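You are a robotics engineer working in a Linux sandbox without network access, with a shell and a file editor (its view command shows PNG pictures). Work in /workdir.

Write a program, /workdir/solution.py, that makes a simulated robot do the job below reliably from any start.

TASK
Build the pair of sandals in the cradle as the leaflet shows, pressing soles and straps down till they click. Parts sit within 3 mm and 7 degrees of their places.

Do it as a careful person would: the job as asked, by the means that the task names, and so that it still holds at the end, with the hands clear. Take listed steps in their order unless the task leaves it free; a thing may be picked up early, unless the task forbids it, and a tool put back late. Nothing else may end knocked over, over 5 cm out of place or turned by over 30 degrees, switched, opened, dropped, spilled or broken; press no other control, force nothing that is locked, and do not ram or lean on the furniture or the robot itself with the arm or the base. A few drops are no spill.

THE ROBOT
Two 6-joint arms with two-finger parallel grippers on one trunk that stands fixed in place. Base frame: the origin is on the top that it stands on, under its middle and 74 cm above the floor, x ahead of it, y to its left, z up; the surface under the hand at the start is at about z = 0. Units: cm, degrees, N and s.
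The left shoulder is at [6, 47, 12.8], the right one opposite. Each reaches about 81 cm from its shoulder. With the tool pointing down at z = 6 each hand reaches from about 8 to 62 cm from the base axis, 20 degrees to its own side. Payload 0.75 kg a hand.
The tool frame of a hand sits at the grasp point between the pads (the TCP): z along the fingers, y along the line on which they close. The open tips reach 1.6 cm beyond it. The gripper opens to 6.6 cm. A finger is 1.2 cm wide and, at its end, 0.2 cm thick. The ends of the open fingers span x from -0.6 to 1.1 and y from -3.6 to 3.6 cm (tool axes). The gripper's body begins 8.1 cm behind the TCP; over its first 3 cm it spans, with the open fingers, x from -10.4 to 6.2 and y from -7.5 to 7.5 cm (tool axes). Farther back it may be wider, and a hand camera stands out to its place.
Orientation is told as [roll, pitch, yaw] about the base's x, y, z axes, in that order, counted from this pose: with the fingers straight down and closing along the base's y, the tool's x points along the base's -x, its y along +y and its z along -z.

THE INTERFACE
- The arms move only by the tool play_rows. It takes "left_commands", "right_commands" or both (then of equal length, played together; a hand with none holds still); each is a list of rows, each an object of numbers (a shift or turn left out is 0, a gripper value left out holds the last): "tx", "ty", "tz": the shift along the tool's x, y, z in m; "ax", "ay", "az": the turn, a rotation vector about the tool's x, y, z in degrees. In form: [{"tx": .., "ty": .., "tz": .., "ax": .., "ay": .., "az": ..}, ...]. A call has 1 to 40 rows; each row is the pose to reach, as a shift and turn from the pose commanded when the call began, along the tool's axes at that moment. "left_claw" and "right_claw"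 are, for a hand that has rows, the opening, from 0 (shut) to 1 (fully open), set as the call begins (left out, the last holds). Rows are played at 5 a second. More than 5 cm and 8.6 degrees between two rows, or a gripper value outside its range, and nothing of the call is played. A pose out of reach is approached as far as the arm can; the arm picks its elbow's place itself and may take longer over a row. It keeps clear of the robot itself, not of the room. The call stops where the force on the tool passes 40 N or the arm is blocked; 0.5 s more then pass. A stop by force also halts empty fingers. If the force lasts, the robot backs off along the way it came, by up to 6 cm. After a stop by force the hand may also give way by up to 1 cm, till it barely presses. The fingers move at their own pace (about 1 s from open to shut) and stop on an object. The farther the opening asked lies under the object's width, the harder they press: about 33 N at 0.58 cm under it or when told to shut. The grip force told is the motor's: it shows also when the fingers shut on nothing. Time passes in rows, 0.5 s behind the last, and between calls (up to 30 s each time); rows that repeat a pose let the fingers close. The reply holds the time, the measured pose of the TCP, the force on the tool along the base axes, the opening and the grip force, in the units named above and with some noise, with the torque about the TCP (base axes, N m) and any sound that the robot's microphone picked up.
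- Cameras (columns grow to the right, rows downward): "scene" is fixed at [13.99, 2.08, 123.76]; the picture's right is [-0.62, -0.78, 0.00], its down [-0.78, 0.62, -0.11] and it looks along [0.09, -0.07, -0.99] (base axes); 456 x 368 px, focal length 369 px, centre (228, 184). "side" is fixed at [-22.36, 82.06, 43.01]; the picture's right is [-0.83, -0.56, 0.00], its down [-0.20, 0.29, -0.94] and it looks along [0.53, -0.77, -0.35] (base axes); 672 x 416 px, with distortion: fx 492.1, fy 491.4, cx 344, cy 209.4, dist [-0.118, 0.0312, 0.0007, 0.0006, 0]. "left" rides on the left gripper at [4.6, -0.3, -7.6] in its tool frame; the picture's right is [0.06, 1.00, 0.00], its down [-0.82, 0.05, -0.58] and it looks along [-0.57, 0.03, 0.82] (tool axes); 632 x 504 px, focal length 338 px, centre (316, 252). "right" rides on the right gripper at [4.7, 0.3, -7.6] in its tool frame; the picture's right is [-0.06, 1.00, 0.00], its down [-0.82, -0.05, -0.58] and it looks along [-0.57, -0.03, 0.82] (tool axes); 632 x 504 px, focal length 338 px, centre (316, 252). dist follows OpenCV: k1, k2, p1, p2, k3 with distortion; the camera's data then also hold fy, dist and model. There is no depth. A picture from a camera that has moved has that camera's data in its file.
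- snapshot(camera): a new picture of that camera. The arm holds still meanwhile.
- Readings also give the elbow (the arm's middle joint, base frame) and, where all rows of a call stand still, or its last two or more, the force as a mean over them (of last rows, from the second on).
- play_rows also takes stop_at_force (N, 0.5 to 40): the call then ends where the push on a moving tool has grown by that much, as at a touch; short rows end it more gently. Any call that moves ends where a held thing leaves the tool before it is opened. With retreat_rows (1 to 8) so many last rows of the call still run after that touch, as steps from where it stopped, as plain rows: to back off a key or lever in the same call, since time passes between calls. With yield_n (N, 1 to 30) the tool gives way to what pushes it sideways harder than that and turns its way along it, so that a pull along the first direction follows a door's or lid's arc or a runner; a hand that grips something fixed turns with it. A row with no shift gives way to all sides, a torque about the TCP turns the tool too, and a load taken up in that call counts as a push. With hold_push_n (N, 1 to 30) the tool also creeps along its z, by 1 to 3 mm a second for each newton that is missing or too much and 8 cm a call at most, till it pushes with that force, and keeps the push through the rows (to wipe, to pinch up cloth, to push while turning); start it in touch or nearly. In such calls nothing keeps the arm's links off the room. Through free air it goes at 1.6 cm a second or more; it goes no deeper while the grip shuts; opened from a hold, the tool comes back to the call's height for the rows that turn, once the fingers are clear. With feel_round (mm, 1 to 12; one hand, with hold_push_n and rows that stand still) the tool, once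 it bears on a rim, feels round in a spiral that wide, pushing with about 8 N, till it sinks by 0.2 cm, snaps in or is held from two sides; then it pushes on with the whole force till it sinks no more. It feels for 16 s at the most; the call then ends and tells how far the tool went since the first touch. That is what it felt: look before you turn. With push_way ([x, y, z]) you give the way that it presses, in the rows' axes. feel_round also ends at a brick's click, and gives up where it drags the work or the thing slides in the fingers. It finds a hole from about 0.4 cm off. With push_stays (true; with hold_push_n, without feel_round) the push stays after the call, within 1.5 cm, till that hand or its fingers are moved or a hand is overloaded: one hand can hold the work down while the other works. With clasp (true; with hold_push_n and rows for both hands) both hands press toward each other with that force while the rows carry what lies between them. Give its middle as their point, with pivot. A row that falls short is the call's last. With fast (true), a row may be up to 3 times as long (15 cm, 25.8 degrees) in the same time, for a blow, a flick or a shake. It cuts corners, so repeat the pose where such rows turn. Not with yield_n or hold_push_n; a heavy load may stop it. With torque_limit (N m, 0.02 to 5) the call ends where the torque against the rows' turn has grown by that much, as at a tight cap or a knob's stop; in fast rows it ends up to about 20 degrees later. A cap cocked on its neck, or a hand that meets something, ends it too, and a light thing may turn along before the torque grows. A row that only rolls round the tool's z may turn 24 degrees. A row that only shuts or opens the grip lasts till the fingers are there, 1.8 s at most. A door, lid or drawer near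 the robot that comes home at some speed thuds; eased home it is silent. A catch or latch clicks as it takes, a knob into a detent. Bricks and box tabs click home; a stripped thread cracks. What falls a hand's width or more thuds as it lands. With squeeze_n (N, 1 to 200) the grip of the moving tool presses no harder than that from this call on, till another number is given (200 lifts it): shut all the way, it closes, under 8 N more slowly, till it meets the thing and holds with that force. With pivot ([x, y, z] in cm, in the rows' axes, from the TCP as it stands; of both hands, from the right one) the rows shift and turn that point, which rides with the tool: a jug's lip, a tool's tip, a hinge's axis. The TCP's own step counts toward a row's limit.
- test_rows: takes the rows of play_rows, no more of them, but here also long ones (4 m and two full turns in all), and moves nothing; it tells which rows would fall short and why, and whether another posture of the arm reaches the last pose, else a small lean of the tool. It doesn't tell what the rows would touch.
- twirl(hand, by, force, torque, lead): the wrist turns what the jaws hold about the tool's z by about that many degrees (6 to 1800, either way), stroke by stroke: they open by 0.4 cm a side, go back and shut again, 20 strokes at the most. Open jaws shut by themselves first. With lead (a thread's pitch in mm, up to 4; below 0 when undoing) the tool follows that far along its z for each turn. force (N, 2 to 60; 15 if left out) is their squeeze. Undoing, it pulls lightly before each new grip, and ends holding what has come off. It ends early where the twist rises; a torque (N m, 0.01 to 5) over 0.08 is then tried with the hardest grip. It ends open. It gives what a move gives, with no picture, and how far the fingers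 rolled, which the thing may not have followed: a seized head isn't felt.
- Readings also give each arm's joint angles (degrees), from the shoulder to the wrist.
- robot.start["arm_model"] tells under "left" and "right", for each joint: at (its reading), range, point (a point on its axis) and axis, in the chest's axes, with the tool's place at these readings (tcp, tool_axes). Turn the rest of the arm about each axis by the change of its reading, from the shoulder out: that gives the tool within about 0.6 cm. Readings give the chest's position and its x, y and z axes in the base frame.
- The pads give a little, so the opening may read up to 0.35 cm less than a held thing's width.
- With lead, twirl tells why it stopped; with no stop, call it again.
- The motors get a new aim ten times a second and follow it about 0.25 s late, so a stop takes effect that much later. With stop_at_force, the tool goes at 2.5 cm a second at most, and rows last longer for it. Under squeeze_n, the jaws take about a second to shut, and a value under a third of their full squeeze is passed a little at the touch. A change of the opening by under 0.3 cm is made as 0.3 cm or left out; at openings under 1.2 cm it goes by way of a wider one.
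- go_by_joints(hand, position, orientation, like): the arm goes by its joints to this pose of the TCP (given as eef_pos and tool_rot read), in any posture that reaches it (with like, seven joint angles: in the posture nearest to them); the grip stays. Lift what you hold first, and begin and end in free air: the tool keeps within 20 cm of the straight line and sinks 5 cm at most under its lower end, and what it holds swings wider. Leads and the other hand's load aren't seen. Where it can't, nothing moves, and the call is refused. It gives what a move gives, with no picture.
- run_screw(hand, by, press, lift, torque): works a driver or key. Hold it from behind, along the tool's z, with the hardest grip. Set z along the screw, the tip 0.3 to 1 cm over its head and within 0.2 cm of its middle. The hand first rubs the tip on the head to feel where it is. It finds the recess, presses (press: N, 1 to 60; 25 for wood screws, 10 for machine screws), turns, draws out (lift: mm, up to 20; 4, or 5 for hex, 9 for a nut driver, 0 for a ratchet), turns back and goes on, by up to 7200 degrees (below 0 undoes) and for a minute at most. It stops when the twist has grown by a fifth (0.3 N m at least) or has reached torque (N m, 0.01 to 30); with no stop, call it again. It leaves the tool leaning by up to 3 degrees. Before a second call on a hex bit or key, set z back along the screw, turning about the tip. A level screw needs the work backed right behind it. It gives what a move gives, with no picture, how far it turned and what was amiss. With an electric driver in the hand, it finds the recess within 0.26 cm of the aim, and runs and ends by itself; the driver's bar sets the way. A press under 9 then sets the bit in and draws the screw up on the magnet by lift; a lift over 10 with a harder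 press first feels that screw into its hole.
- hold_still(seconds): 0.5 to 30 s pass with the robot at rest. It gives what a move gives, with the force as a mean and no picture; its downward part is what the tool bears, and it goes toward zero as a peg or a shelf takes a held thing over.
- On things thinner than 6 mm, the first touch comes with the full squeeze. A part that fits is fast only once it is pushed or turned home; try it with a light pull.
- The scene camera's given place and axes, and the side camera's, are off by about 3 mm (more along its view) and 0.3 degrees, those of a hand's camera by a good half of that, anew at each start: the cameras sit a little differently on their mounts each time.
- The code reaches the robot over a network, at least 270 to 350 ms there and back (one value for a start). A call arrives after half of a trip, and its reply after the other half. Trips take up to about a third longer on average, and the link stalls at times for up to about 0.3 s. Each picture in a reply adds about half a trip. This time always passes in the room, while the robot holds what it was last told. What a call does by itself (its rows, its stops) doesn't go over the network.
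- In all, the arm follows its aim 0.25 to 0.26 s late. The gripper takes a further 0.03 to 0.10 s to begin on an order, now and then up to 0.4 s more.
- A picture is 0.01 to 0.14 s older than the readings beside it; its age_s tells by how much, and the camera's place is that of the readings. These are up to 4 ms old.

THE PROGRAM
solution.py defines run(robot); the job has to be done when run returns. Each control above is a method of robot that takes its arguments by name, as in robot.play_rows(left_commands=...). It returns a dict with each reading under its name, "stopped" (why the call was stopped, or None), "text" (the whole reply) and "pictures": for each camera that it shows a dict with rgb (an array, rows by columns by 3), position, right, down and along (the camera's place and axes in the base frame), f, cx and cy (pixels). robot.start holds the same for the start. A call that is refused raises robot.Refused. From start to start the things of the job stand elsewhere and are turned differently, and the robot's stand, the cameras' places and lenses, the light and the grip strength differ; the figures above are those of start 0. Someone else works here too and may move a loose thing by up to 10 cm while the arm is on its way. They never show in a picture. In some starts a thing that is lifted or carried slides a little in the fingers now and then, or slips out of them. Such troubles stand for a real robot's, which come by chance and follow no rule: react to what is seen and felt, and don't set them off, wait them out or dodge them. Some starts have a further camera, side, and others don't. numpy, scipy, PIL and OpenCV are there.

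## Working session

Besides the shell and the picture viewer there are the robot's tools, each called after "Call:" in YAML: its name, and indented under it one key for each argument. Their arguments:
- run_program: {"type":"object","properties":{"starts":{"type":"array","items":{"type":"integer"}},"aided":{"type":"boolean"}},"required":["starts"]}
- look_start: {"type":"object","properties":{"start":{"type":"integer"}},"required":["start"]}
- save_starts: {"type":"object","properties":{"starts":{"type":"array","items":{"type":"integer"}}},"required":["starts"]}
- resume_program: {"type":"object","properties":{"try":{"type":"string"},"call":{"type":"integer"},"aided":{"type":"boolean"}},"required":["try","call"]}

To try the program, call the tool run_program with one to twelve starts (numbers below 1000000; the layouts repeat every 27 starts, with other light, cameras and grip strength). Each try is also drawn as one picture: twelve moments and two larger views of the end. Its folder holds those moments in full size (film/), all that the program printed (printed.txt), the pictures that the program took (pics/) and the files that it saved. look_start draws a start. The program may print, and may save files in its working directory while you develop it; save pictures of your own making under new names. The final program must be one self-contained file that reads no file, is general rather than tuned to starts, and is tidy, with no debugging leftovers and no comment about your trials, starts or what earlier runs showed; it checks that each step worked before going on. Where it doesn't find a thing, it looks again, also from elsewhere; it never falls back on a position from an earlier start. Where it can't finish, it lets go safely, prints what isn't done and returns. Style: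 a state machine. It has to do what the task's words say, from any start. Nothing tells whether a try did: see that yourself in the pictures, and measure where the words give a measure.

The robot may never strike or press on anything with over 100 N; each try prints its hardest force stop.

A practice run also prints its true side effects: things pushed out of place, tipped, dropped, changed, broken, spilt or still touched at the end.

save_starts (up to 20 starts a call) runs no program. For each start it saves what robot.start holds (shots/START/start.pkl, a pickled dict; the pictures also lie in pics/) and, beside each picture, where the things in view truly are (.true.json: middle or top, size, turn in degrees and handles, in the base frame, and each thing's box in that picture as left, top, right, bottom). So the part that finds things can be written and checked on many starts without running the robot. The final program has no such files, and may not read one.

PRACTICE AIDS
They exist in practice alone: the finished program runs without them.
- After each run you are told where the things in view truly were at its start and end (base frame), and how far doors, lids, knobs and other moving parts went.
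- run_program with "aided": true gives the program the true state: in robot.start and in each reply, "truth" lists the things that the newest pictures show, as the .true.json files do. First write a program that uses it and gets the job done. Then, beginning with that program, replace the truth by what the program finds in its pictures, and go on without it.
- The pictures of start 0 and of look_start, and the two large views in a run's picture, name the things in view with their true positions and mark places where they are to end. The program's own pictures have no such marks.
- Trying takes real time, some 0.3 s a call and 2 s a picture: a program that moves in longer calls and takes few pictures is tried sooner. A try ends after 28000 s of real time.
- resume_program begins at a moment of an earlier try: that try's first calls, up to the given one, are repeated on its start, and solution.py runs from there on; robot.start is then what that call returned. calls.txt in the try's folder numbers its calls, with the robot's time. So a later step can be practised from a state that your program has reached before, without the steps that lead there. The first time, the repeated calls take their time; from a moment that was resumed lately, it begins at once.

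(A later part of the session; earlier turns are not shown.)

```bash
cd /workdir && cat src/e_room.py && cat src/e_kinds.py
```

```text
from e_kinds import *
from d_arm import *
# ----------------------------------------------------------------- obstacles

CELL = 0.25
MAP_X, MAP_Y = np.arange(-45, 95, CELL), np.arange(-90, 90, CELL)
MARGINS = ((0, -0.3), (0.25, 0.1), (0.9, 0.7), (1.8, 1.6))  # sideways and upward
BRUSHING = 7
PARK = np.array([0, -35, 110, 0, 105, 0.0])
POISE, HOVER = 1.7, 3.9
NOTHING = np.zeros((0, 3))
UPPER_ARM, FOREARM = grid([-3.5], [-4, 4], [22, 33.5]), grid([-4, 5, 14, 23, 32], [-4, 4], [-3.5, 3.5])
# Changes of shoulder and elbow that lift the hand or draw it in, for the way round an obstacle.
DETOURS = np.array([(0, lift, bend, 0, 0, 0) for lift, bend in
                    ((0, 0), (-4, 0), (-8, 2), (-12, 14), (-15, 2), (4, -14),
                     (-26, 30), (-26, 10), (12, -30), (-42, 44), (-42, 15))])
# Where none of those will do: the same, scattered over all the joints.
SWERVES = np.random.default_rng(0).normal(DETOURS, [30, 6, 10, 12, 10, 25], (9, *DETOURS.shape)).reshape(-1, 6)


def room_heights(cradle, leaflet):
    """The heights of the walls, the leaflet, the next table and the robot's stand, cell by cell."""
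    cells = level(grid(MAP_X, MAP_Y), 0)
    x, y = cells[:, X], cells[:, Y]
    on_bench, on_leaflet = put(inv(cradle.pose), cells), put(inv(leaflet.pose), cells)
    to_arm = np.hypot(x - 6, np.abs(y) - 47)
    heights = np.max([100 * ((on_bench[:, X] > BENCH_TO[X]) | (on_bench[:, Y] < BENCH_FROM[Y])),
                      3 * (on_bench[:, Y] > BENCH_TO[Y] + 2), 30 * (on_bench[:, Y] > BENCH_TO[Y] + 12),
                      np.interp(on_leaflet[:, X], *EASEL.T) * (np.abs(on_leaflet[:, Y]) < 21),
                      16 * (np.hypot(x, y) < 5.5), 100 * ((x < 3.5) & (np.abs(y) < 3.5)),
                      5 * (to_arm < 11), 17 * (to_arm < 8), 12 * ((x < 6) & (np.abs(np.abs(y) - 47) < 8))], 0)
    return heights.reshape(len(MAP_X), len(MAP_Y)).astype("f4")


def in_range(postures):
    return ((postures > LOWEST) & (postures < HIGHEST)).all(-1)


def strain(postures):
    """0 in the middle of the joints' ranges, about 1 near their ends."""
    beyond = np.maximum([-120, -60, 45, -70, 40, -150] - postures, postures - [120, 45, 145, 70, 108, 150])
    return ((beyond.clip(0) / [30, 20, 22, 40, 13, 18]) ** 2).sum(-1)


def folded(links, tools):
    """Whether the gripper comes too near its own upper arm or forearm."""
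    hits = []
    for link, axis, radius in ((1, Z, 6), (2, X, 3.5)):
        local = put(inv(links[:, link]) @ tools, BODY_SKIN[BODY_SKIN[:, Z] > -14])
        local[..., axis] -= local[..., axis].clip(0, 30)
        hits.append(((local ** 2).sum(-1) < radius ** 2).any(-1))
    return np.any(hits, 0)


def stand_off(tool, distance=5):
    return raised(tool, POISE) @ shift(z=-distance)


def cells_of(points):
    rows = np.rint((points[..., X] - MAP_X[0]) / CELL).astype(int).clip(0, len(MAP_X) - 1)
    return rows, np.rint((points[..., Y] - MAP_Y[0]) / CELL).astype(int).clip(0, len(MAP_Y) - 1)


def height_map(points, empty=0, extreme=np.fmax):
    heights = np.full((len(MAP_X), len(MAP_Y)), empty, "f4")
    extreme.at(heights, cells_of(points), points[:, Z].astype("f4"))
    return heights


def widen(heights, sideways, upward):
    size = 2 * round(sideways / CELL) + 1
    form = cv2.MORPH_ELLIPSE if size < 20 else cv2.MORPH_RECT
    wide = cv2.dilate(heights, cv2.getStructuringElement(form, (size, size)))
    return wide + upward * (wide > 0)


class Obstacles:
    """What one arm has to keep clear of while the other is parked."""

    def __init__(self, arm, room, things, floor=0.0, doubt=0.0):
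        points = np.concatenate([NOTHING, *(thing.cloud for thing in things)])
        heights = np.maximum(room, height_map(points, empty=floor))
        heights[np.ix_(MAP_X < 35, np.abs(MAP_Y + 47 * arm.side) < 10)] = 100
        self.arm, self.maps = arm, [widen(widen(heights, doubt, doubt), *margin) for margin in MARGINS]

    def touches(self, points):
        cells = cells_of(points)
        return [(points[..., Z] < heights[cells]).any(-1) for heights in self.maps]

    def crowding(self, postures, opening, cargo=NOTHING):
        """For each posture: 0 where the arm has room, more where it is tight, infinite where it can't go."""
        cost = np.full(len(postures), np.inf)
        k = np.flatnonzero(in_range(postures))
        links, tools = self.arm.links(postures[k]), self.arm.tool(postures[k])
        tips = put(tools, fingers(FINGER_SKIN, np.broadcast_to(opening, len(postures))[k]))
        tips = np.concatenate([tips, put(tools, cargo)], 1)
        bulk = np.concatenate([put(tools, BODY_SKIN), put(links[:, 1], UPPER_ARM), put(links[:, 2], FOREARM)], 1)
        (hit, brushed, near, close), (_, _, bumped, grazed) = self.touches(tips), self.touches(bulk)
        hit |= bumped | (bulk[..., Z] < 1).any(-1) | folded(links, tools)
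        cost[k] = np.where(hit, np.inf, BRUSHING * brushed + near + 0.3 * close + grazed)
        return cost

    def effort(self, tools, opening):
        """How hard it is to come down to these tool poses, if need be without a look from farther back."""
        shape, tools = tools.shape[:-2], tools.reshape(-1, 4, 4)
        postures = self.arm.solve(np.array([tools, raised(tools, HOVER), stand_off(tools)]))
        cost = np.where(in_range(postures[:2]).all(0), strain(postures[:2]).max(0), np.inf)
        opening = np.broadcast_to(opening, shape).ravel()
        for posture, most in ((postures[0], np.inf), (postures[2], 0.7)):
            k = np.flatnonzero(np.isfinite(cost))
            cost[k] += np.minimum(self.crowding(posture[k], opening[k]), most)
        k = np.flatnonzero(np.isfinite(cost))
        cost[k[folded(self.arm.links(postures[1, k]), raised(tools[k], HOVER))]] = np.inf
        return cost.reshape(shape)

    def vantage(self, tool, opening):
        """The posture for a look at what lies between the fingers in this pose."""
        postures = self.arm.solve(np.array([stand_off(tool), stand_off(tool, 2.5), raised(tool, HOVER)]))
        return postures[np.argmin(self.crowding(postures, opening) + strain(np.nan_to_num(postures)) / 2 + [0, 1, 2])]

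    def toll(self, stops, opening, cargo):
        """How tight the way through these postures is. Its very ends may be too tight."""
        path = np.concatenate([np.linspace(a, b, int(np.abs((b - a) * [1, 1, 0.8, 0.4, 0.4, 0.25]).max() / 1.2) + 2)[1:]
                               for a, b in zip(stops, stops[1:])])
        costs = self.crowding(path, opening, cargo)
        at_start, at_goal = ((np.cumsum(some < BRUSHING) == 0) & (np.arange(len(path)) < 4)
                             for some in (costs, costs[::-1]))
        return np.where(at_start | at_goal[::-1], 3, np.where(costs < BRUSHING, costs, np.inf)).sum()

    def route(self, start, goal, opening, cargo=NOTHING):
        """Postures that lead from start to goal, as low and as directly as there is room for."""
        best, chosen = np.inf, None
        for changes in (DETOURS, np.r_[DETOURS, SWERVES]):
            firsts, lasts = ([stop for stop in np.clip(end + changes, LOWEST + 1, HIGHEST - 1)
                              if changes is DETOURS or self.toll([end, stop], opening, cargo) < np.inf]
                             for end in (start, goal))
            pairs = sorted(np.ndindex(len(firsts), len(lasts)), key=lambda pair: sum(pair) + max(pair))
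            for rank, (i, j) in enumerate(pairs[:600]):
                if best <= 0.05 * rank:
                    break
                cost = self.toll([start, firsts[i], lasts[j], goal], opening, cargo) + 0.05 * rank
                if cost < best:
                    best, chosen = cost, np.array([firsts[i], lasts[j], goal])
            if best < 40:
                break
        if chosen is None:
            raise Trouble(f"the {self.arm.hand} arm finds no free way")
        return chosen
from c_vision import *
# ------------------------------------------------------------------ the parts


@dataclass
class Pinch:
    """Where the pads can meet a part: the middle between them, with y along the line on which they close."""
    frame: np.ndarray
    width: float
    slants: range  # of the tool about that line, from the frame's -z
    cost: float = 0
    final: bool = False  # whether the part can be built in from this hold
    tips: float = None  # the height of the fingertips above the part's foot, where that is to be kept
    skews: tuple = (0,)  # of the tool against that line; the part turns by as much when the pads close
    backhand: float = 0  # what it costs more with the hand rolled half round


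@dataclass
class Grasp:
    """A pose of the tool in a part's axes, with the opening that it comes with. The fields may be arrays of many."""
    pose: np.ndarray
    width: float
    opening: float
    cost: float
    final: bool
    skew: float

    def __getitem__(self, which):
        return Grasp(*(np.asarray(values)[which] for values in vars(self).values()))

    @property
    def release(self):
        return np.minimum(self.opening, self.width + 1.2)

    @property
    def closed(self):
        """The grasp once the part has settled between the pads."""
        return replace(self, pose=self.pose @ shift(*PAD) @ spin(X, -self.skew) @ shift(*-PAD), skew=0 * self.skew)


def grasps_for(shape, pinches):
    hulls, rows = [ConvexHull(piece).equations for piece in FINGER], []
    for pinch in pinches:
        for slant, roll, skew in itertools.product(pinch.slants, (0, 180), pinch.skews):
            pose = pinch.frame @ spin(Y, -slant) @ DOWN @ spin(Z, roll) @ spin(X, skew) @ shift(*-PAD)
            if pinch.tips:
                pose = raised(pose, pinch.tips - put(pose, FINGERTIP)[:, Z].min())
            points = put(inv(pose), shape.cloud[::len(shape.cloud) // 700 + 1])
            points[:, Y] = np.abs(points[:, Y])
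            from_pad = points - [0, pinch.width / 2 + 0.25 + abs(skew) / 50, 0]
            inside = [(from_pad @ hull[:, :3].T + hull[:, 3]).max(1) < 0 for hull in hulls]
            if not np.any(inside) and points[:, Z].min() > -5.2:
                cost = pinch.cost + abs(skew) / 10 + pinch.backhand * roll / 180
                rows += [(pose, pinch.width, min(pinch.width + room, 6.6), cost + more, pinch.final, skew)
                         for room, more in ((1.8, 0), (0.8, 1.2))]
    return Grasp(*map(np.array, zip(*rows)))


@dataclass(eq=False)
class Kind:
    name: str
    shapes: dict  # by side: 1 is left, -1 right
    pinches: list  # on the left one
    rests: list  # the turns in which it can lie
    turns: np.ndarray  # the turns that leave it the same
    place: tuple  # where it belongs on the left sandal
    entry: float  # how far above its place it first touches
    stages: list  # the heights above its place at which to feel whether it has caught on an edge
    rub: float  # the radius to rub it round till it finds its way in
    squeeze: float
    presses: list  # the points on which to press it home
    soft: bool = False
    halfway: dict = None  # by cost: further turns to put it down in, on its way to the first of its rests
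    distinct: tuple = (1,) * 6  # how well its outline tells each of the six numbers of its pose

    @property
    def paint(self):
        return self.shapes[1].paint

    @property
    def handed(self):
        return self.shapes[1] is not self.shapes[-1]

    @property
    def clicks(self):
        return self.paint not in (WHITE, BLUE)

    @cache
    def grasps(self, side):
        mirror = np.diag([1, side if self.handed else 1, 1, 1])
        pinches = [replace(pinch, frame=mirror @ pinch.frame @ mirror) for pinch in self.pinches]
        return grasps_for(self.shapes[side], pinches)

    def offset(self, side):
        """Where it belongs in the axes of its sandal."""
        return shift(*np.multiply(self.place, [1, side, 1]))


SAME = np.eye(4)[None]
ALL_ROUND = range(-180, 180, 15)
SOLE_TOP = OUTSOLE + MIDSOLE


def sole(name, make, waists, tips, place, entry, squeeze, top, soft=True):
    pinches = [Pinch(shift(x, y), width, slants, 0.8 * (k > 0) + cost + 10 * more, True, tips + more)
               for k, (x, y, width) in enumerate(waists) for more in (0, 0.2)
               for slants, cost in (([0], 0), ([-14, 14], 0.15), ([-28, 28], 0.6))]
    return Kind(name, {side: make(side) for side in (1, -1)}, pinches, [np.eye(4)], SAME, place, entry, [0], 0.3,
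                squeeze, [(x, 0.1, top) for x in (0.7, 3.7, -2.4)], soft)


def cushion():
    pinches = [Pinch(np.eye(4), 2.33, [slant], slant / 50, True, 0.95) for slant in (0, 15, 30, 48)]
    pinches.append(Pinch(shift(z=CUSHION / 2) @ spin(X, 90), CUSHION, [0], 2))
    turns = spin(Z, np.arange(0, 360, 24))
    return Kind("heel cushion", dict.fromkeys((1, -1), make_cushion()), pinches, [np.eye(4), spin(Y, 90)],
                np.r_[turns, turns @ shift(z=CUSHION) @ DOWN], (*POCKET, SOLE_TOP - 0.9), 0.9, [0.55, 0.1], 0.4, 15,
                [(0, 0, CUSHION)], distinct=(1, 1, 0.25, 0.2, 0.2, 1))


def strap(name, shape, pinches, rests, turns, presses, halfway=None):
    place = (*SLOTS[name][:2], SOLE_TOP - 0.96)
    return Kind(name, dict.fromkeys((1, -1), shape), pinches, rests, turns, place, 0.96 + FOOTBED,
                [1.25, 0.55, 0.05], 0.25, 20, presses, halfway=halfway)


def arched(name, paint, height):
    line, normals = arch(name, 9)
    width = 2 * line[:, 0].max() + 0.26
    pinches = [Pinch(shift(x, 0, height), width, slants, cost + more, True, backhand=1.1)
               for x, cost in ((-0.1, 0), (-0.36, 0.6))
               for slants, more in (([0, 12, 24, 42, 48, 54], 0), ([35, 61], 0.3), ([68], 1))]
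    pinches += [Pinch(shift(x, 0, z), width, range(75, 151, 15), 0.5 - x) for x in (-0.1, -0.36) for z in (1.2, 2.2)]
    pinches += [Pinch(shift(-0.2, *point) @ spin(X, np.degrees(np.arctan2(up, out))), 0.28, range(45, 136, 15), 1)
                for point, (out, up) in zip(line[::2], normals[::2])]
    pinches.append(Pinch(shift(z=line[4, 1] - 0.2) @ spin(Z, 90), 1.55, range(-45, 46, 15), 1.5))
    return strap(name, make_arch(name, paint), pinches, [spin(Y, 90), np.eye(4)], spin(Z, [0, 180]),
                 [(0, 0, line[4, 1] + 0.14)])


def heel_strap():
    pinches = [Pinch(shift(z=4.2), 4.31, [slant], abs(slant + 8) / 40, True) for slant in range(-32, 25, 8)]
    pinches += [Pinch(shift(z=z), 4.31, ALL_ROUND, 0.5) for z in (1.2, 4.4)]
    for y, z in grid([-2.024, 2.024], [1.5, 4.5]):
        pinches += [Pinch(shift(0, y, z), 0.27, ALL_ROUND, 1.5, skews=(0, -12, 12, -24, 24) if z > 4 else (0,)),
                    Pinch(shift(0, y, z) @ spin(Z, 90), 1.34, ALL_ROUND, 1.5)]
    pinches.append(Pinch(shift(LOOP[-1][X], 0, 4.5) @ spin(Z, 90), 0.26, ALL_ROUND, 1.5))
    rests = [spin(Y, -44.5), spin(X, 180), spin(X, 90), spin(X, -90), spin(Y, 90)]
    halfway = {3: spin(Y, -5), 4: spin(Y, -78), 12: spin(Y, -180),
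               19: spin(Z, 180) @ spin(Y, 90), 20: spin(Z, 90) @ spin(X, 90), 21: spin(Z, -90) @ spin(X, -90)}
    presses = [(0, y, 5.15) for y in (-2.024, 2.024)]
    return strap("heel strap", make_heel_strap(), pinches, rests, SAME, presses, halfway)


WAISTS = [(-2.37, 0.19, 4.98), (-4.1, 0.13, 5.0), (-0.9, 0.24, 5.16)]
NOTCHES = [(-2.37, 0.19, 4.88), (-0.68, 0.215, 3.61), (-3.95, 0.14, 3.55)]
# In the order of the leaflet.
KINDS = [sole("outsole", make_outsole, WAISTS, 0.18, (0, 0, 0), 0.5, 12, OUTSOLE),
         sole("cork midsole", make_midsole, WAISTS, 0.35, (0, 0, OUTSOLE), 0.75, 25, MIDSOLE, soft=False),
         cushion(),
         sole("footbed", make_footbed, NOTCHES, 0.15, (0, 0, SOLE_TOP), 0.7, 13, FOOTBED),
         arched("toe strap", YELLOW, 2.65),
         arched("middle strap", ORANGE, 2.9),
         arched("ankle strap", RED, 3.35),
         heel_strap()]


@dataclass(eq=False)
class Thing:
    shape: Shape
    pose: np.ndarray
    kind: Kind = None
    side: int = 0
    fits: dict = None  # by side: the pose, and how many edge points show and fit
    weight: float = 0  # how much speaks for it
    moves: int = 0  # how often it was laid aside

    @property
    def cloud(self):
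        return put(self.pose, self.shape.cloud)

    @property
    def middle(self):
        return put(self.pose, self.shape.middle)

    @property
    def grounded(self):
        """Its pose with the foot on the bench, where it was seen about there."""
        lowest = put(self.pose, self.shape.corners)[:, Z].min()
        return raised(self.pose, -lowest) if lowest < 0.4 else self.pose

    @property
    def settled(self):
        """Its pose, turned into the nearest attitude in which it can lie on a level top."""
        ups = (np.array(self.kind.rests)[:, None] @ self.kind.turns)[..., Z, :3].reshape(-1, 3) @ self.pose[:3, :3].T
        up = ups[ups[:, Z].argmax()]
        turn = unit(np.cross(up, [0, 0, 1])) * np.degrees(np.arccos(min(up[Z], 1)))
        return replace(self, pose=nudged(self.pose, np.r_[0, 0, 0, turn], self.shape.middle)).grounded

    @property
    def fit(self):
        shown, fitting = self.fits[self.side][1]
        return fitting / (shown + 1)

    def offsets_from(self, pose):
        """How far its corners are from where they would lie in a pose, or in one that comes to the same."""
        offsets = put(self.pose, self.shape.corners) - put(pose @ self.kind.turns, self.shape.corners)
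        return offsets[norm(offsets, axis=2).max(1).argmin()]

    def take_side(self, side):
        self.side, self.shape, self.pose = side, self.kind.shapes[side], self.fits[side][0]
```

```bash
cd /workdir && cat src/d_arm.py
```

```text
from a_geometry import *
# ---------------------------------------------------------------------- arms

LOWEST = np.array([-165, -95, 24, -150, 14, -168])
HIGHEST = np.array([165, 66, 168, 150, 121, 168])
SAG = np.array([0, 0.095, 0.115, 0.25, 0, 0])
PLAY = np.array([0.25, 0.15, 0, 0.19, 0.13, 0.3])
PLAY_PER_LOAD = np.array([0, 0.045, 0.076, 0, 0, 0])
GIVE = np.array([0.25, 0.21, 0.24, 0.7, 0.7, 3]) / 100  # degrees per N cm


def to_row(pose):
    return dict(zip(("tx", "ty", "tz", "ax", "ay", "az"), (to_step(pose) / [100, 100, 100, 1, 1, 1]).tolist()))


class Link:
    """The robot, with its last readings and what it has heard."""

    def __init__(self, robot):
        self.robot, self.readings, self.clicks = robot, robot.start, 0

    def call(self, control, **arguments):
        try:
            reply = getattr(self.robot, control)(**arguments)
        except self.robot.Refused as refusal:
            raise Trouble(f"{control} was refused: {refusal}") from None
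        if control != "snapshot":
            self.readings = reply
        self.clicks += any(word in str(reply.get("heard")) for word in ("snap", "click"))
        return reply


class Stopped(Trouble):
    """The robot ended a move early."""


class Arm:
    """One arm. A posture is six joint angles as the motors read them."""

    def __init__(self, link, hand):
        self.link, self.hand = link, hand
        self.side = 1 if hand == "left" else -1
        self.shoulder = np.array([6, 47 * self.side, 12.8])
        self.signs = np.array([-self.side, 1, 1, -self.side, 1, -self.side])
        self.errors = np.zeros(14)
        self.command, self.adrift = None, False  # after a stop, the command is known only roughly

    def reading(self, name):
        return self.link.readings[f"{self.hand}_{name}"]

    def links(self, posture):
        """The frames of the six joints and of the tool, along the last axis but two."""
        q = np.moveaxis(posture, -1, 0)
        steps = (shift(*self.shoulder) @ spin(Z, q[0]), spin(Y, q[1]), shift(6, 0, 30) @ spin(Y, q[2] - 90),
                 shift(30) @ spin(X, q[3]), spin(Y, q[4]), spin(X, q[5]), shift(19.97) @ spin(Y, 90))
        return np.stack(list(itertools.accumulate(steps, np.matmul)), -3)

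    def nominal(self, posture):
        return self.links(posture)[..., 6, :, :]

    @staticmethod
    def levers(frames, point):
        """The torque that each joint needs to push up at a point, per newton."""
        axes = np.stack([frames[..., j, :3, k] for j, k in enumerate((Z, Y, Y, X, Y, X))], -2)
        return np.cross(axes, point[..., None, :] - frames[..., :6, :3, 3])[..., Z]

    def load(self, posture):
        """Roughly the torque of the arm's weight on each joint."""
        frames = self.links(posture)
        weights = ((0.139, frames[..., 2, :3, 3], 2), (0.072, frames[..., 3, :3, 3], 3),
                   (0.12, put(frames[..., 6, :, :], [-1, 0, -12]), 6))
        return sum(mass * self.levers(frames, point) * (np.arange(6) < carriers) for mass, point, carriers in weights)

    def bend(self, posture, errors):
        return errors[:6] + np.r_[0, errors[6], errors[7] - 0.065, 0, 0, 0] * self.load(posture)

    def tool(self, posture, errors=None):
        """Where the tool truly is at this posture."""
        errors = self.errors if errors is None else errors
        return self.nominal(posture + self.bend(posture, errors)) @ to_pose(errors[8:])

    def invert(self, pose):
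        """The joint angles for a nominal pose; NaN where it is out of reach."""
        wrist = pose[..., :3, 3] - 19.97 * pose[..., :3, Z] - self.shoulder
        upper, reach = np.hypot(6, 30), norm(wrist, axis=-1)
        reach = np.where((reach > 5) & (reach < upper + 29.9), reach, np.nan)
        crook = np.degrees(np.arctan2(6, 30))
        base = np.degrees(np.arctan2(wrist[..., Y], wrist[..., X]))
        lift = np.degrees(np.arccos(wrist[..., Z] / reach) - np.arccos((36 + reach ** 2) / (2 * upper * reach))) - crook
        elbow = 180 + crook - np.degrees(np.arccos((1836 - reach ** 2) / (60 * upper)))
        rest = spin(Y, 90 - lift - elbow) @ spin(Z, -base) @ pose @ spin(Y, -90)
        wrist = np.degrees([np.arctan2(rest[..., 1, 0], -rest[..., 2, 0]), np.arccos(np.clip(rest[..., 0, 0], -1, 1)),
                            np.arctan2(rest[..., 0, 1], rest[..., 0, 2])])
        return np.stack([base, lift, elbow, *wrist], -1)

    def solve(self, pose):
        """The posture that truly puts the tool at this pose."""
        posture = self.invert(pose @ inv(to_pose(self.errors[8:])))
        return posture - self.bend(posture, self.errors)

    def told_pose(self):
        roll, pitch, yaw = self.reading("tool_rot")
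        return shift(*self.reading("eef_pos")) @ spin(Z, yaw) @ spin(Y, pitch) @ spin(X, roll) @ DOWN

    @property
    def posture(self):
        """The joint readings, sharpened by the finer reading of the tool's pose."""
        q = np.delete(self.reading("joint angles"), 2) * self.signs
        poses = self.nominal(q + np.r_[np.zeros((1, 6)), 0.1 * np.eye(6)])
        weight = np.array([3, 3, 3, 1, 1, 1])
        back = inv(poses[0])
        slopes = np.array([to_step(back @ pose) * weight / 0.1 for pose in poses[1:]])
        return q + np.linalg.solve(slopes @ slopes.T + np.eye(6), slopes @ (to_step(back @ self.told_pose()) * weight))

    @property
    def pose(self):
        return self.tool(self.posture)

    def lead(self, posture, way):
        """What to command so that soft, sticking joints that move this way arrive at the posture."""
        load = self.load(posture)
        return posture + SAG * load + way * (PLAY + PLAY_PER_LOAD * np.abs(load))

    def anchor(self):
        """Makes the command known, and brings the joints within their ranges. The hand must be in free air."""
        posture = self.posture
        usual = self.invert(self.nominal(posture))
        self.command = self.lead(np.clip(np.where(np.isnan(usual), posture, usual), LOWEST + 1, HIGHEST - 1), 0)
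        pose = self.nominal(self.command)
        angles = Rotation.from_matrix((pose @ DOWN)[:3, :3]).as_euler("xyz", degrees=True)
        self.link.call("go_by_joints", hand=self.hand, position=pose[:3, 3].tolist(), orientation=angles.tolist(),
                       like=np.insert(self.command * self.signs, 2, 0).tolist())
        self.adrift = False

    def play(self, commands, opening=None, **options):
        """Plays commanded postures as rows."""
        rows = [self.command]
        for command in commands:
            poses = self.nominal(np.linspace(rows[-1], command, 7))
            distance, angle = 6 * np.max([apart(*pair) for pair in zip(poses, poses[1:])], 0)
            count = int(max(distance / 4, angle / 6.5, np.abs(command - rows[-1]).max() / 7)) + 1
            rows += list(np.linspace(rows[-1], command, count + 1)[1:])
        if opening is not None:
            options[f"{self.hand}_claw"] = float(np.clip(opening / 6.6, 0, 1))
        for first in range(1, len(rows), 18):
            batch = np.array(rows[first:first + 18])
            options[f"{self.hand}_commands"] = list(map(to_row, inv(self.nominal(self.command)) @ self.nominal(batch)))
            stopped = self.link.call("play_rows", **options)["stopped"]
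            self.command = batch[-1]
            if stopped or np.abs(self.posture - self.command).max() > 12:
                self.command, self.adrift = self.posture, True
                raise Stopped(stopped or f"the {self.hand} arm didn't follow")

    def follow(self, postures, opening=None):
        if np.isnan(postures).any():
            raise Trouble("a pose is out of reach")
        last, commands = self.posture, []
        way = np.sign(self.command - self.lead(last, 0))
        for posture in postures:
            way = np.where(np.abs(posture - last) > 0.02, np.sign(posture - last), way)
            commands.append(self.lead(posture, way))
            last = posture
        self.play(commands, opening)

    def straight(self, start, goal, pace):
        step = to_step(inv(start) @ goal)
        count = int(max(norm(step[:3]) / pace, norm(step[3:]) / 6)) + 1
        return self.solve(np.array([start @ to_pose(step * (k + 1) / count) for k in range(count)]))

    def line(self, goal, pace=1.5, opening=None):
        self.follow(self.straight(self.pose, goal, pace), opening)

    def sink(self, depth, pace=0.3):
        """Lowers the command straight down, leaving each joint's lead as it is."""
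        pose, count = self.pose, int(abs(depth) / pace) + 1
        postures = self.solve(raised(pose, -np.linspace(0, depth, count + 1)))
        if np.isnan(postures).any():
            raise Trouble("a pose is out of reach")
        self.play(self.command + np.r_[postures[1:], postures[[-1, -1]]] - postures[0])

    def close_in(self, goal, point, tolerance):
        """Brings a point of the tool to where it is at goal, from above and with no joint turning back on the way."""
        end = self.solve(goal)
        step = self.solve(raised(goal, 0.5)) - end
        backward = np.array([put(self.tool(end + nudge), point)[X] for nudge in np.eye(6)]) < put(goal, point)[X]
        way = np.where(np.abs(step) > 0.06, np.sign(step), np.where(backward, 1, -1))
        step = way * np.maximum(np.abs(step), 0.3)
        for attempt in range(4):
            self.follow([end + k * step for k in (4, 3, 2)])
            for k in (1, 0):
                move = -way * np.maximum(-way * (end + k * step - self.posture), 0)
                self.play(self.command + np.outer([0.5, 1] if k else [0.5, 1, 1, 1], move))
            miss = put(self.pose, point) - put(goal, point)
            if norm(miss[:2]) < tolerance + 0.025 * attempt:
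                break
        return miss

    def rub(self, centre, radius, top, bottom):
        """Circles down from one height over a pose to another, spiralling out and in again."""
        along = np.linspace(0, 1, 18)
        radii, angles = radius * np.interp(along, [0, 0.25, 0.7, 0.95], [0.4, 1, 1, 0]), np.pi * (1 + 5.6 * along)
        heights = np.interp(along, [0, 0.85], [top, bottom])
        self.follow(self.solve(shift(radii * np.cos(angles), radii * np.sin(angles), heights) @ centre))

    def bear_down(self, point, force, rows):
        """Pushes straight down at a point of the tool with about so many newtons more, as each joint gives."""
        frames = self.links(self.posture)
        change = -force * GIVE * self.levers(frames, put(frames[6], point))
        self.play(self.command + np.outer(np.arange(1, rows + 1) / rows, change))

    def relax(self):
        """Stops pushing, without drawing up."""
        posture, pose = self.posture, self.pose
        if not self.adrift:
            way = np.nan_to_num(np.sign(self.solve(raised(pose, -0.1)) - posture))
            self.play([self.lead(posture, 0.5 * way)] * 2)

    def grip(self, opening, force=200):
        self.play([self.command] * 7, opening, squeeze_n=force)
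        return self.reading("opening")
```

```bash
cd /workdir && cat src/h_plan.py
```

```text
from g_bench import *
# ------------------------------------------------------------------ planning

OUT_OF_REACH = 20


@dataclass
class Move:
    """One arm takes one part to a pose: into the sandal of a side, or aside to be built in there later."""
    cost: float
    arm: Hand
    part: Thing
    grasp: Grasp
    target: np.ndarray
    side: int
    builds: bool
    clear_of: tuple = ()  # the parts that it makes way for


def cheapest(moves):
    return min((move for move in moves if move and move.cost < np.inf), key=lambda move: move.cost, default=None)


def letting_go(grasps):
    return replace(grasps.closed, opening=grasps.release)


class Descents:
    """The grasps with which a hand can move straight down to a part that lies in one attitude, and up from it.

    Level pads are best. Snagging is the cost of a grasp whose fingers may meet the part on that way.
    """

    def __init__(self, part, pose, grasps, snagging=np.inf, most=9999):
        tools = pose @ part.kind.turns[:, None] @ grasps.pose
        lean = np.abs(tools[..., Z, Y])
        turn, k = np.nonzero((lean < 0.8) & (tools[..., Z, Z] < -0.3))
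        points = put(tools[turn, k], fingers(FINGER_SKIN, grasps.opening[k]))
        snags = (points[..., Z] < height_map(put(pose, part.shape.cloud), empty=-9)[cells_of(points)]).any(-1)
        costs = 4 * lean[turn, k] + grasps.cost[k] + np.where(snags, snagging, 0)
        best = costs.argsort()[:min(np.isfinite(costs).sum(), most * len(part.kind.turns))]
        self.size, self.turn, self.k, self.costs = lean.shape, turn[best], k[best], costs[best]
        self.tools, self.openings = part.kind.turns[self.turn] @ grasps.pose[self.k], grasps.opening[self.k]

    def efforts(self, obstacles, poses):
        """How hard it is to hold the part in these poses: by pose, by the part's turn and by grasp."""
        efforts = np.full((len(poses), *self.size), np.inf)
        efforts[:, self.turn, self.k] = obstacles.effort(poses[:, None] @ self.tools, self.openings) + self.costs
        return efforts


class Planner:
    """Finds moves for one part that is meant for the sandal of a side, leaving some other parts out of account."""

    def __init__(self, bench, arms, part, side, without=()):
        self.bench, self.part, self.kind, self.side = bench, part, part.kind, side
        self.held = part not in bench.loose
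        self.leeway, self.snagging = (0.25, 6) if self.held else (0, np.inf)
        self.obstacles = {arm: bench.obstacles(arm, part, *without) for arm in arms}
        self.grasps = self.kind.grasps(part.side)

    def takes(self):
        """For each arm, the grasps with which it can take the part where it lies, the best first."""
        pose, takes = self.part.grounded, {}
        descents = Descents(self.part, pose, self.grasps)
        for arm, obstacles in self.obstacles.items():
            efforts = descents.efforts(obstacles, pose[None])[0]
            for fumble in self.bench.fumbles:
                offsets = put(pose @ self.kind.turns[:, None] @ self.grasps.pose, FINGERTIP) - put(fumble, FINGERTIP)
                efforts += 2 * (norm(offsets, axis=-1).max(-1) < 0.9)
            turns = self.kind.turns[efforts.argmin(0)]
            grasps = replace(self.grasps, pose=turns @ self.grasps.pose, cost=efforts.min(0))
            if np.isfinite(grasps.cost).any():
                takes[arm] = grasps[grasps.cost.argsort()[:np.isfinite(grasps.cost).sum()]]
        return takes

    def seatings(self, arm, grasps):
        """By turn and grasp: how hard it is to build the part in."""
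        goal = raised(self.bench.goal(self.kind, self.side), self.leeway)
        finals = replace(letting_go(grasps), cost=np.where(grasps.final, 0, np.inf))
        descents = Descents(self.part, goal, finals, self.snagging)
        return 1.5 * descents.efforts(self.obstacles[arm], goal[None])[0] + grasps.cost

    def build_in(self, takes):
        moves = []
        for arm, grasps in takes.items():
            costs = self.seatings(arm, grasps)
            turn, k = np.unravel_index(costs.argmin(), costs.shape)
            target = self.bench.goal(self.kind, self.side) @ self.kind.turns[turn]
            moves.append(Move(costs.min(), arm, self.part, grasps[k], target, self.side, True))
        return cheapest(moves)

    def free_spots(self, taken):
        """Places on the bench with room for the part, the handiest first, and their costs."""
        room = cv2.distanceTransform((~taken).astype(np.uint8), cv2.DIST_L2, 5) * CELL
        spots = level(grid(np.arange(4, 70, 3.0), np.arange(-66, 67, 3.0)), 0)
        spots = spots[self.bench.holds(spots, -8) & (room[cells_of(spots)] > 3)]
        costs = (0.03 * norm(spots - self.part.middle, axis=1) + 0.03 * norm(spots - self.bench.cradle.middle, axis=1)
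                 - 0.2 * room[cells_of(spots)].clip(0, 8))
        return zip(spots[costs.argsort()], np.sort(costs) - costs.min(initial=np.inf))

    def layings(self):
        """The ways to put the part down: what each costs, its pose then, and the pose that it will be built in from."""
        shape, halfway = self.part.shape, self.kind.halfway or {}
        rests = resting(shape, *self.kind.rests[:1 if halfway else 2])
        ways = [(3 * rank, rest, rest) for rank, rest in enumerate(rests)]
        ways += [(extra, *resting(shape, turn), rests[0]) for extra, turn in halfway.items()]
        if self.held:
            hanging, = resting(shape, shift(*-self.part.pose[:3, 3]) @ self.part.pose)
            settled = replace(self.part, pose=hanging).settled
            ways += [(12 + 15 * drop, raised(hanging, drop), settled) for drop in (0, 1)]
        return ways

    def lay_aside(self, takes, clear_of=()):
        """A move to a free place from which the part can best be built in."""
        best, shape = None, self.part.shape
        taken = np.all([obstacles.maps[-1] > 0 for obstacles in self.obstacles.values()], 0)
        for thing in clear_of:
            taken |= widen(height_map(thing.cloud), 4, 0) > 0
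        spots, cloud = list(self.free_spots(taken)), shape.cloud[::len(shape.cloud) // 200 + 1]
        finals = self.grasps[self.grasps.final & (self.grasps.cost < 1.2)]
        seatings = {arm: self.seatings(arm, finals).min(0) for arm in self.obstacles}
        for extra, rest, taken_from in self.layings() if takes else ():
            agains = {arm: Descents(self.part, taken_from, replace(finals, cost=costs)[np.isfinite(costs)])
                      for arm, costs in seatings.items()}
            leaves = {arm: Descents(self.part, rest, letting_go(grasps), self.snagging, 60)
                      for arm, grasps in takes.items()}
            for tried, (spot, detour) in enumerate(spots[:30] + spots[30::4]):
                if best and (best.cost < extra + detour + 3 or tried > 30 and best.cost < 10):
                    break
                places = shift(*spot) @ spin(Z, np.arange(0, 360, 20))
                places = places[~taken[cells_of(put(places @ rest, cloud))].any(-1)]
                efforts = [again.efforts(self.obstacles[arm], places @ taken_from) for arm, again in agains.items()]
                onward = np.min([effort.min((1, 2), initial=OUT_OF_REACH) for effort in efforts], 0)
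                poses, onward = places[onward.argsort()[:8]] @ rest, np.sort(onward)[:8]
                for arm, leave in leaves.items() if len(poses) else ():
                    costs = leave.efforts(self.obstacles[arm], raised(poses, self.leeway))
                    costs = costs + onward[:, None, None] + detour + extra
                    i, turn, k = np.unravel_index(costs.argmin(), costs.shape)
                    target = poses[i] @ self.kind.turns[turn]
                    move = Move(costs.min(), arm, self.part, takes[arm][k], target, self.side, False, clear_of)
                    best = cheapest([best, move])
        return best

    def best(self, takes):
        """Builds the part in, or first lays it aside where that is much easier."""
        direct = self.build_in(takes)
        if direct and direct.cost < 5.5:
            return direct
        aside = self.lay_aside(takes)
        return cheapest([direct, aside and replace(aside, cost=aside.cost + 1.5 + 3 * self.part.moves)])


def next_move(bench, arms, part, builds=True, waiting=()):
    """The next move toward building a part in, or only toward getting it out of the way of those that are waiting."""
    side, waiting = bench.side_for(part), (*waiting, part)
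    goal = Thing(part.shape, bench.goal(part.kind, side))
    above = bench.over(part, 0.35) + (bench.over(goal, 50) if builds else [])
    if len(waiting) > 4:
        return None
    for other in above:
        if other not in waiting:
            return next_move(bench, arms, other, False, waiting)

    def plan(*without):
        planner = Planner(bench, arms, part, side, without)
        return planner.best(planner.takes()) if builds else planner.lay_aside(planner.takes(), clear_of=waiting[:-1])

    move = plan()
    if move and (move.cost < OUT_OF_REACH or not builds):
        return move
    neighbours = [other for other in bench.loose if other not in waiting
                  and (other in bench.near(part.middle, 11) or builds and other in bench.near(goal.middle, 11))]
    eased = plan(*neighbours) if neighbours else None
    if eased and (not move or eased.cost < OUT_OF_REACH):
        gains = [(cheapest([plan(other)]) or replace(eased, cost=99)).cost + 0.1 * norm(other.middle - part.middle)
                 for other in neighbours]
        for k in np.argsort(gains):
            if clearing := next_move(bench, arms, neighbours[k], False, waiting):
                return clearing
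    return move


def plan_press(bench, arms, part, point, likely):
    """The arm and the tool's pose for pressing on a point of a part with the shut fingertips."""
    yaw, slant, heading = grid([-90, 90, -60, 60, -120, 120], [0, 12, 24], np.arange(0, 360, 45)).T
    tools = point @ spin(Z, heading) @ spin(Y, slant) @ spin(Z, yaw - heading) @ DOWN @ shift(*-TIP)
    awkward = slant / 12 + np.abs(np.abs(yaw) - 90) / 60
    costs = [bench.obstacles(arm, part).effort(raised(tools, 0.6), 0) + awkward + (arm is not likely) for arm in arms]
    if np.isinf(costs).all():
        raise Trouble("no hand can press there")
    i, k = np.unravel_index(np.argmin(costs), np.shape(costs))
    return arms[i], tools[k]
```

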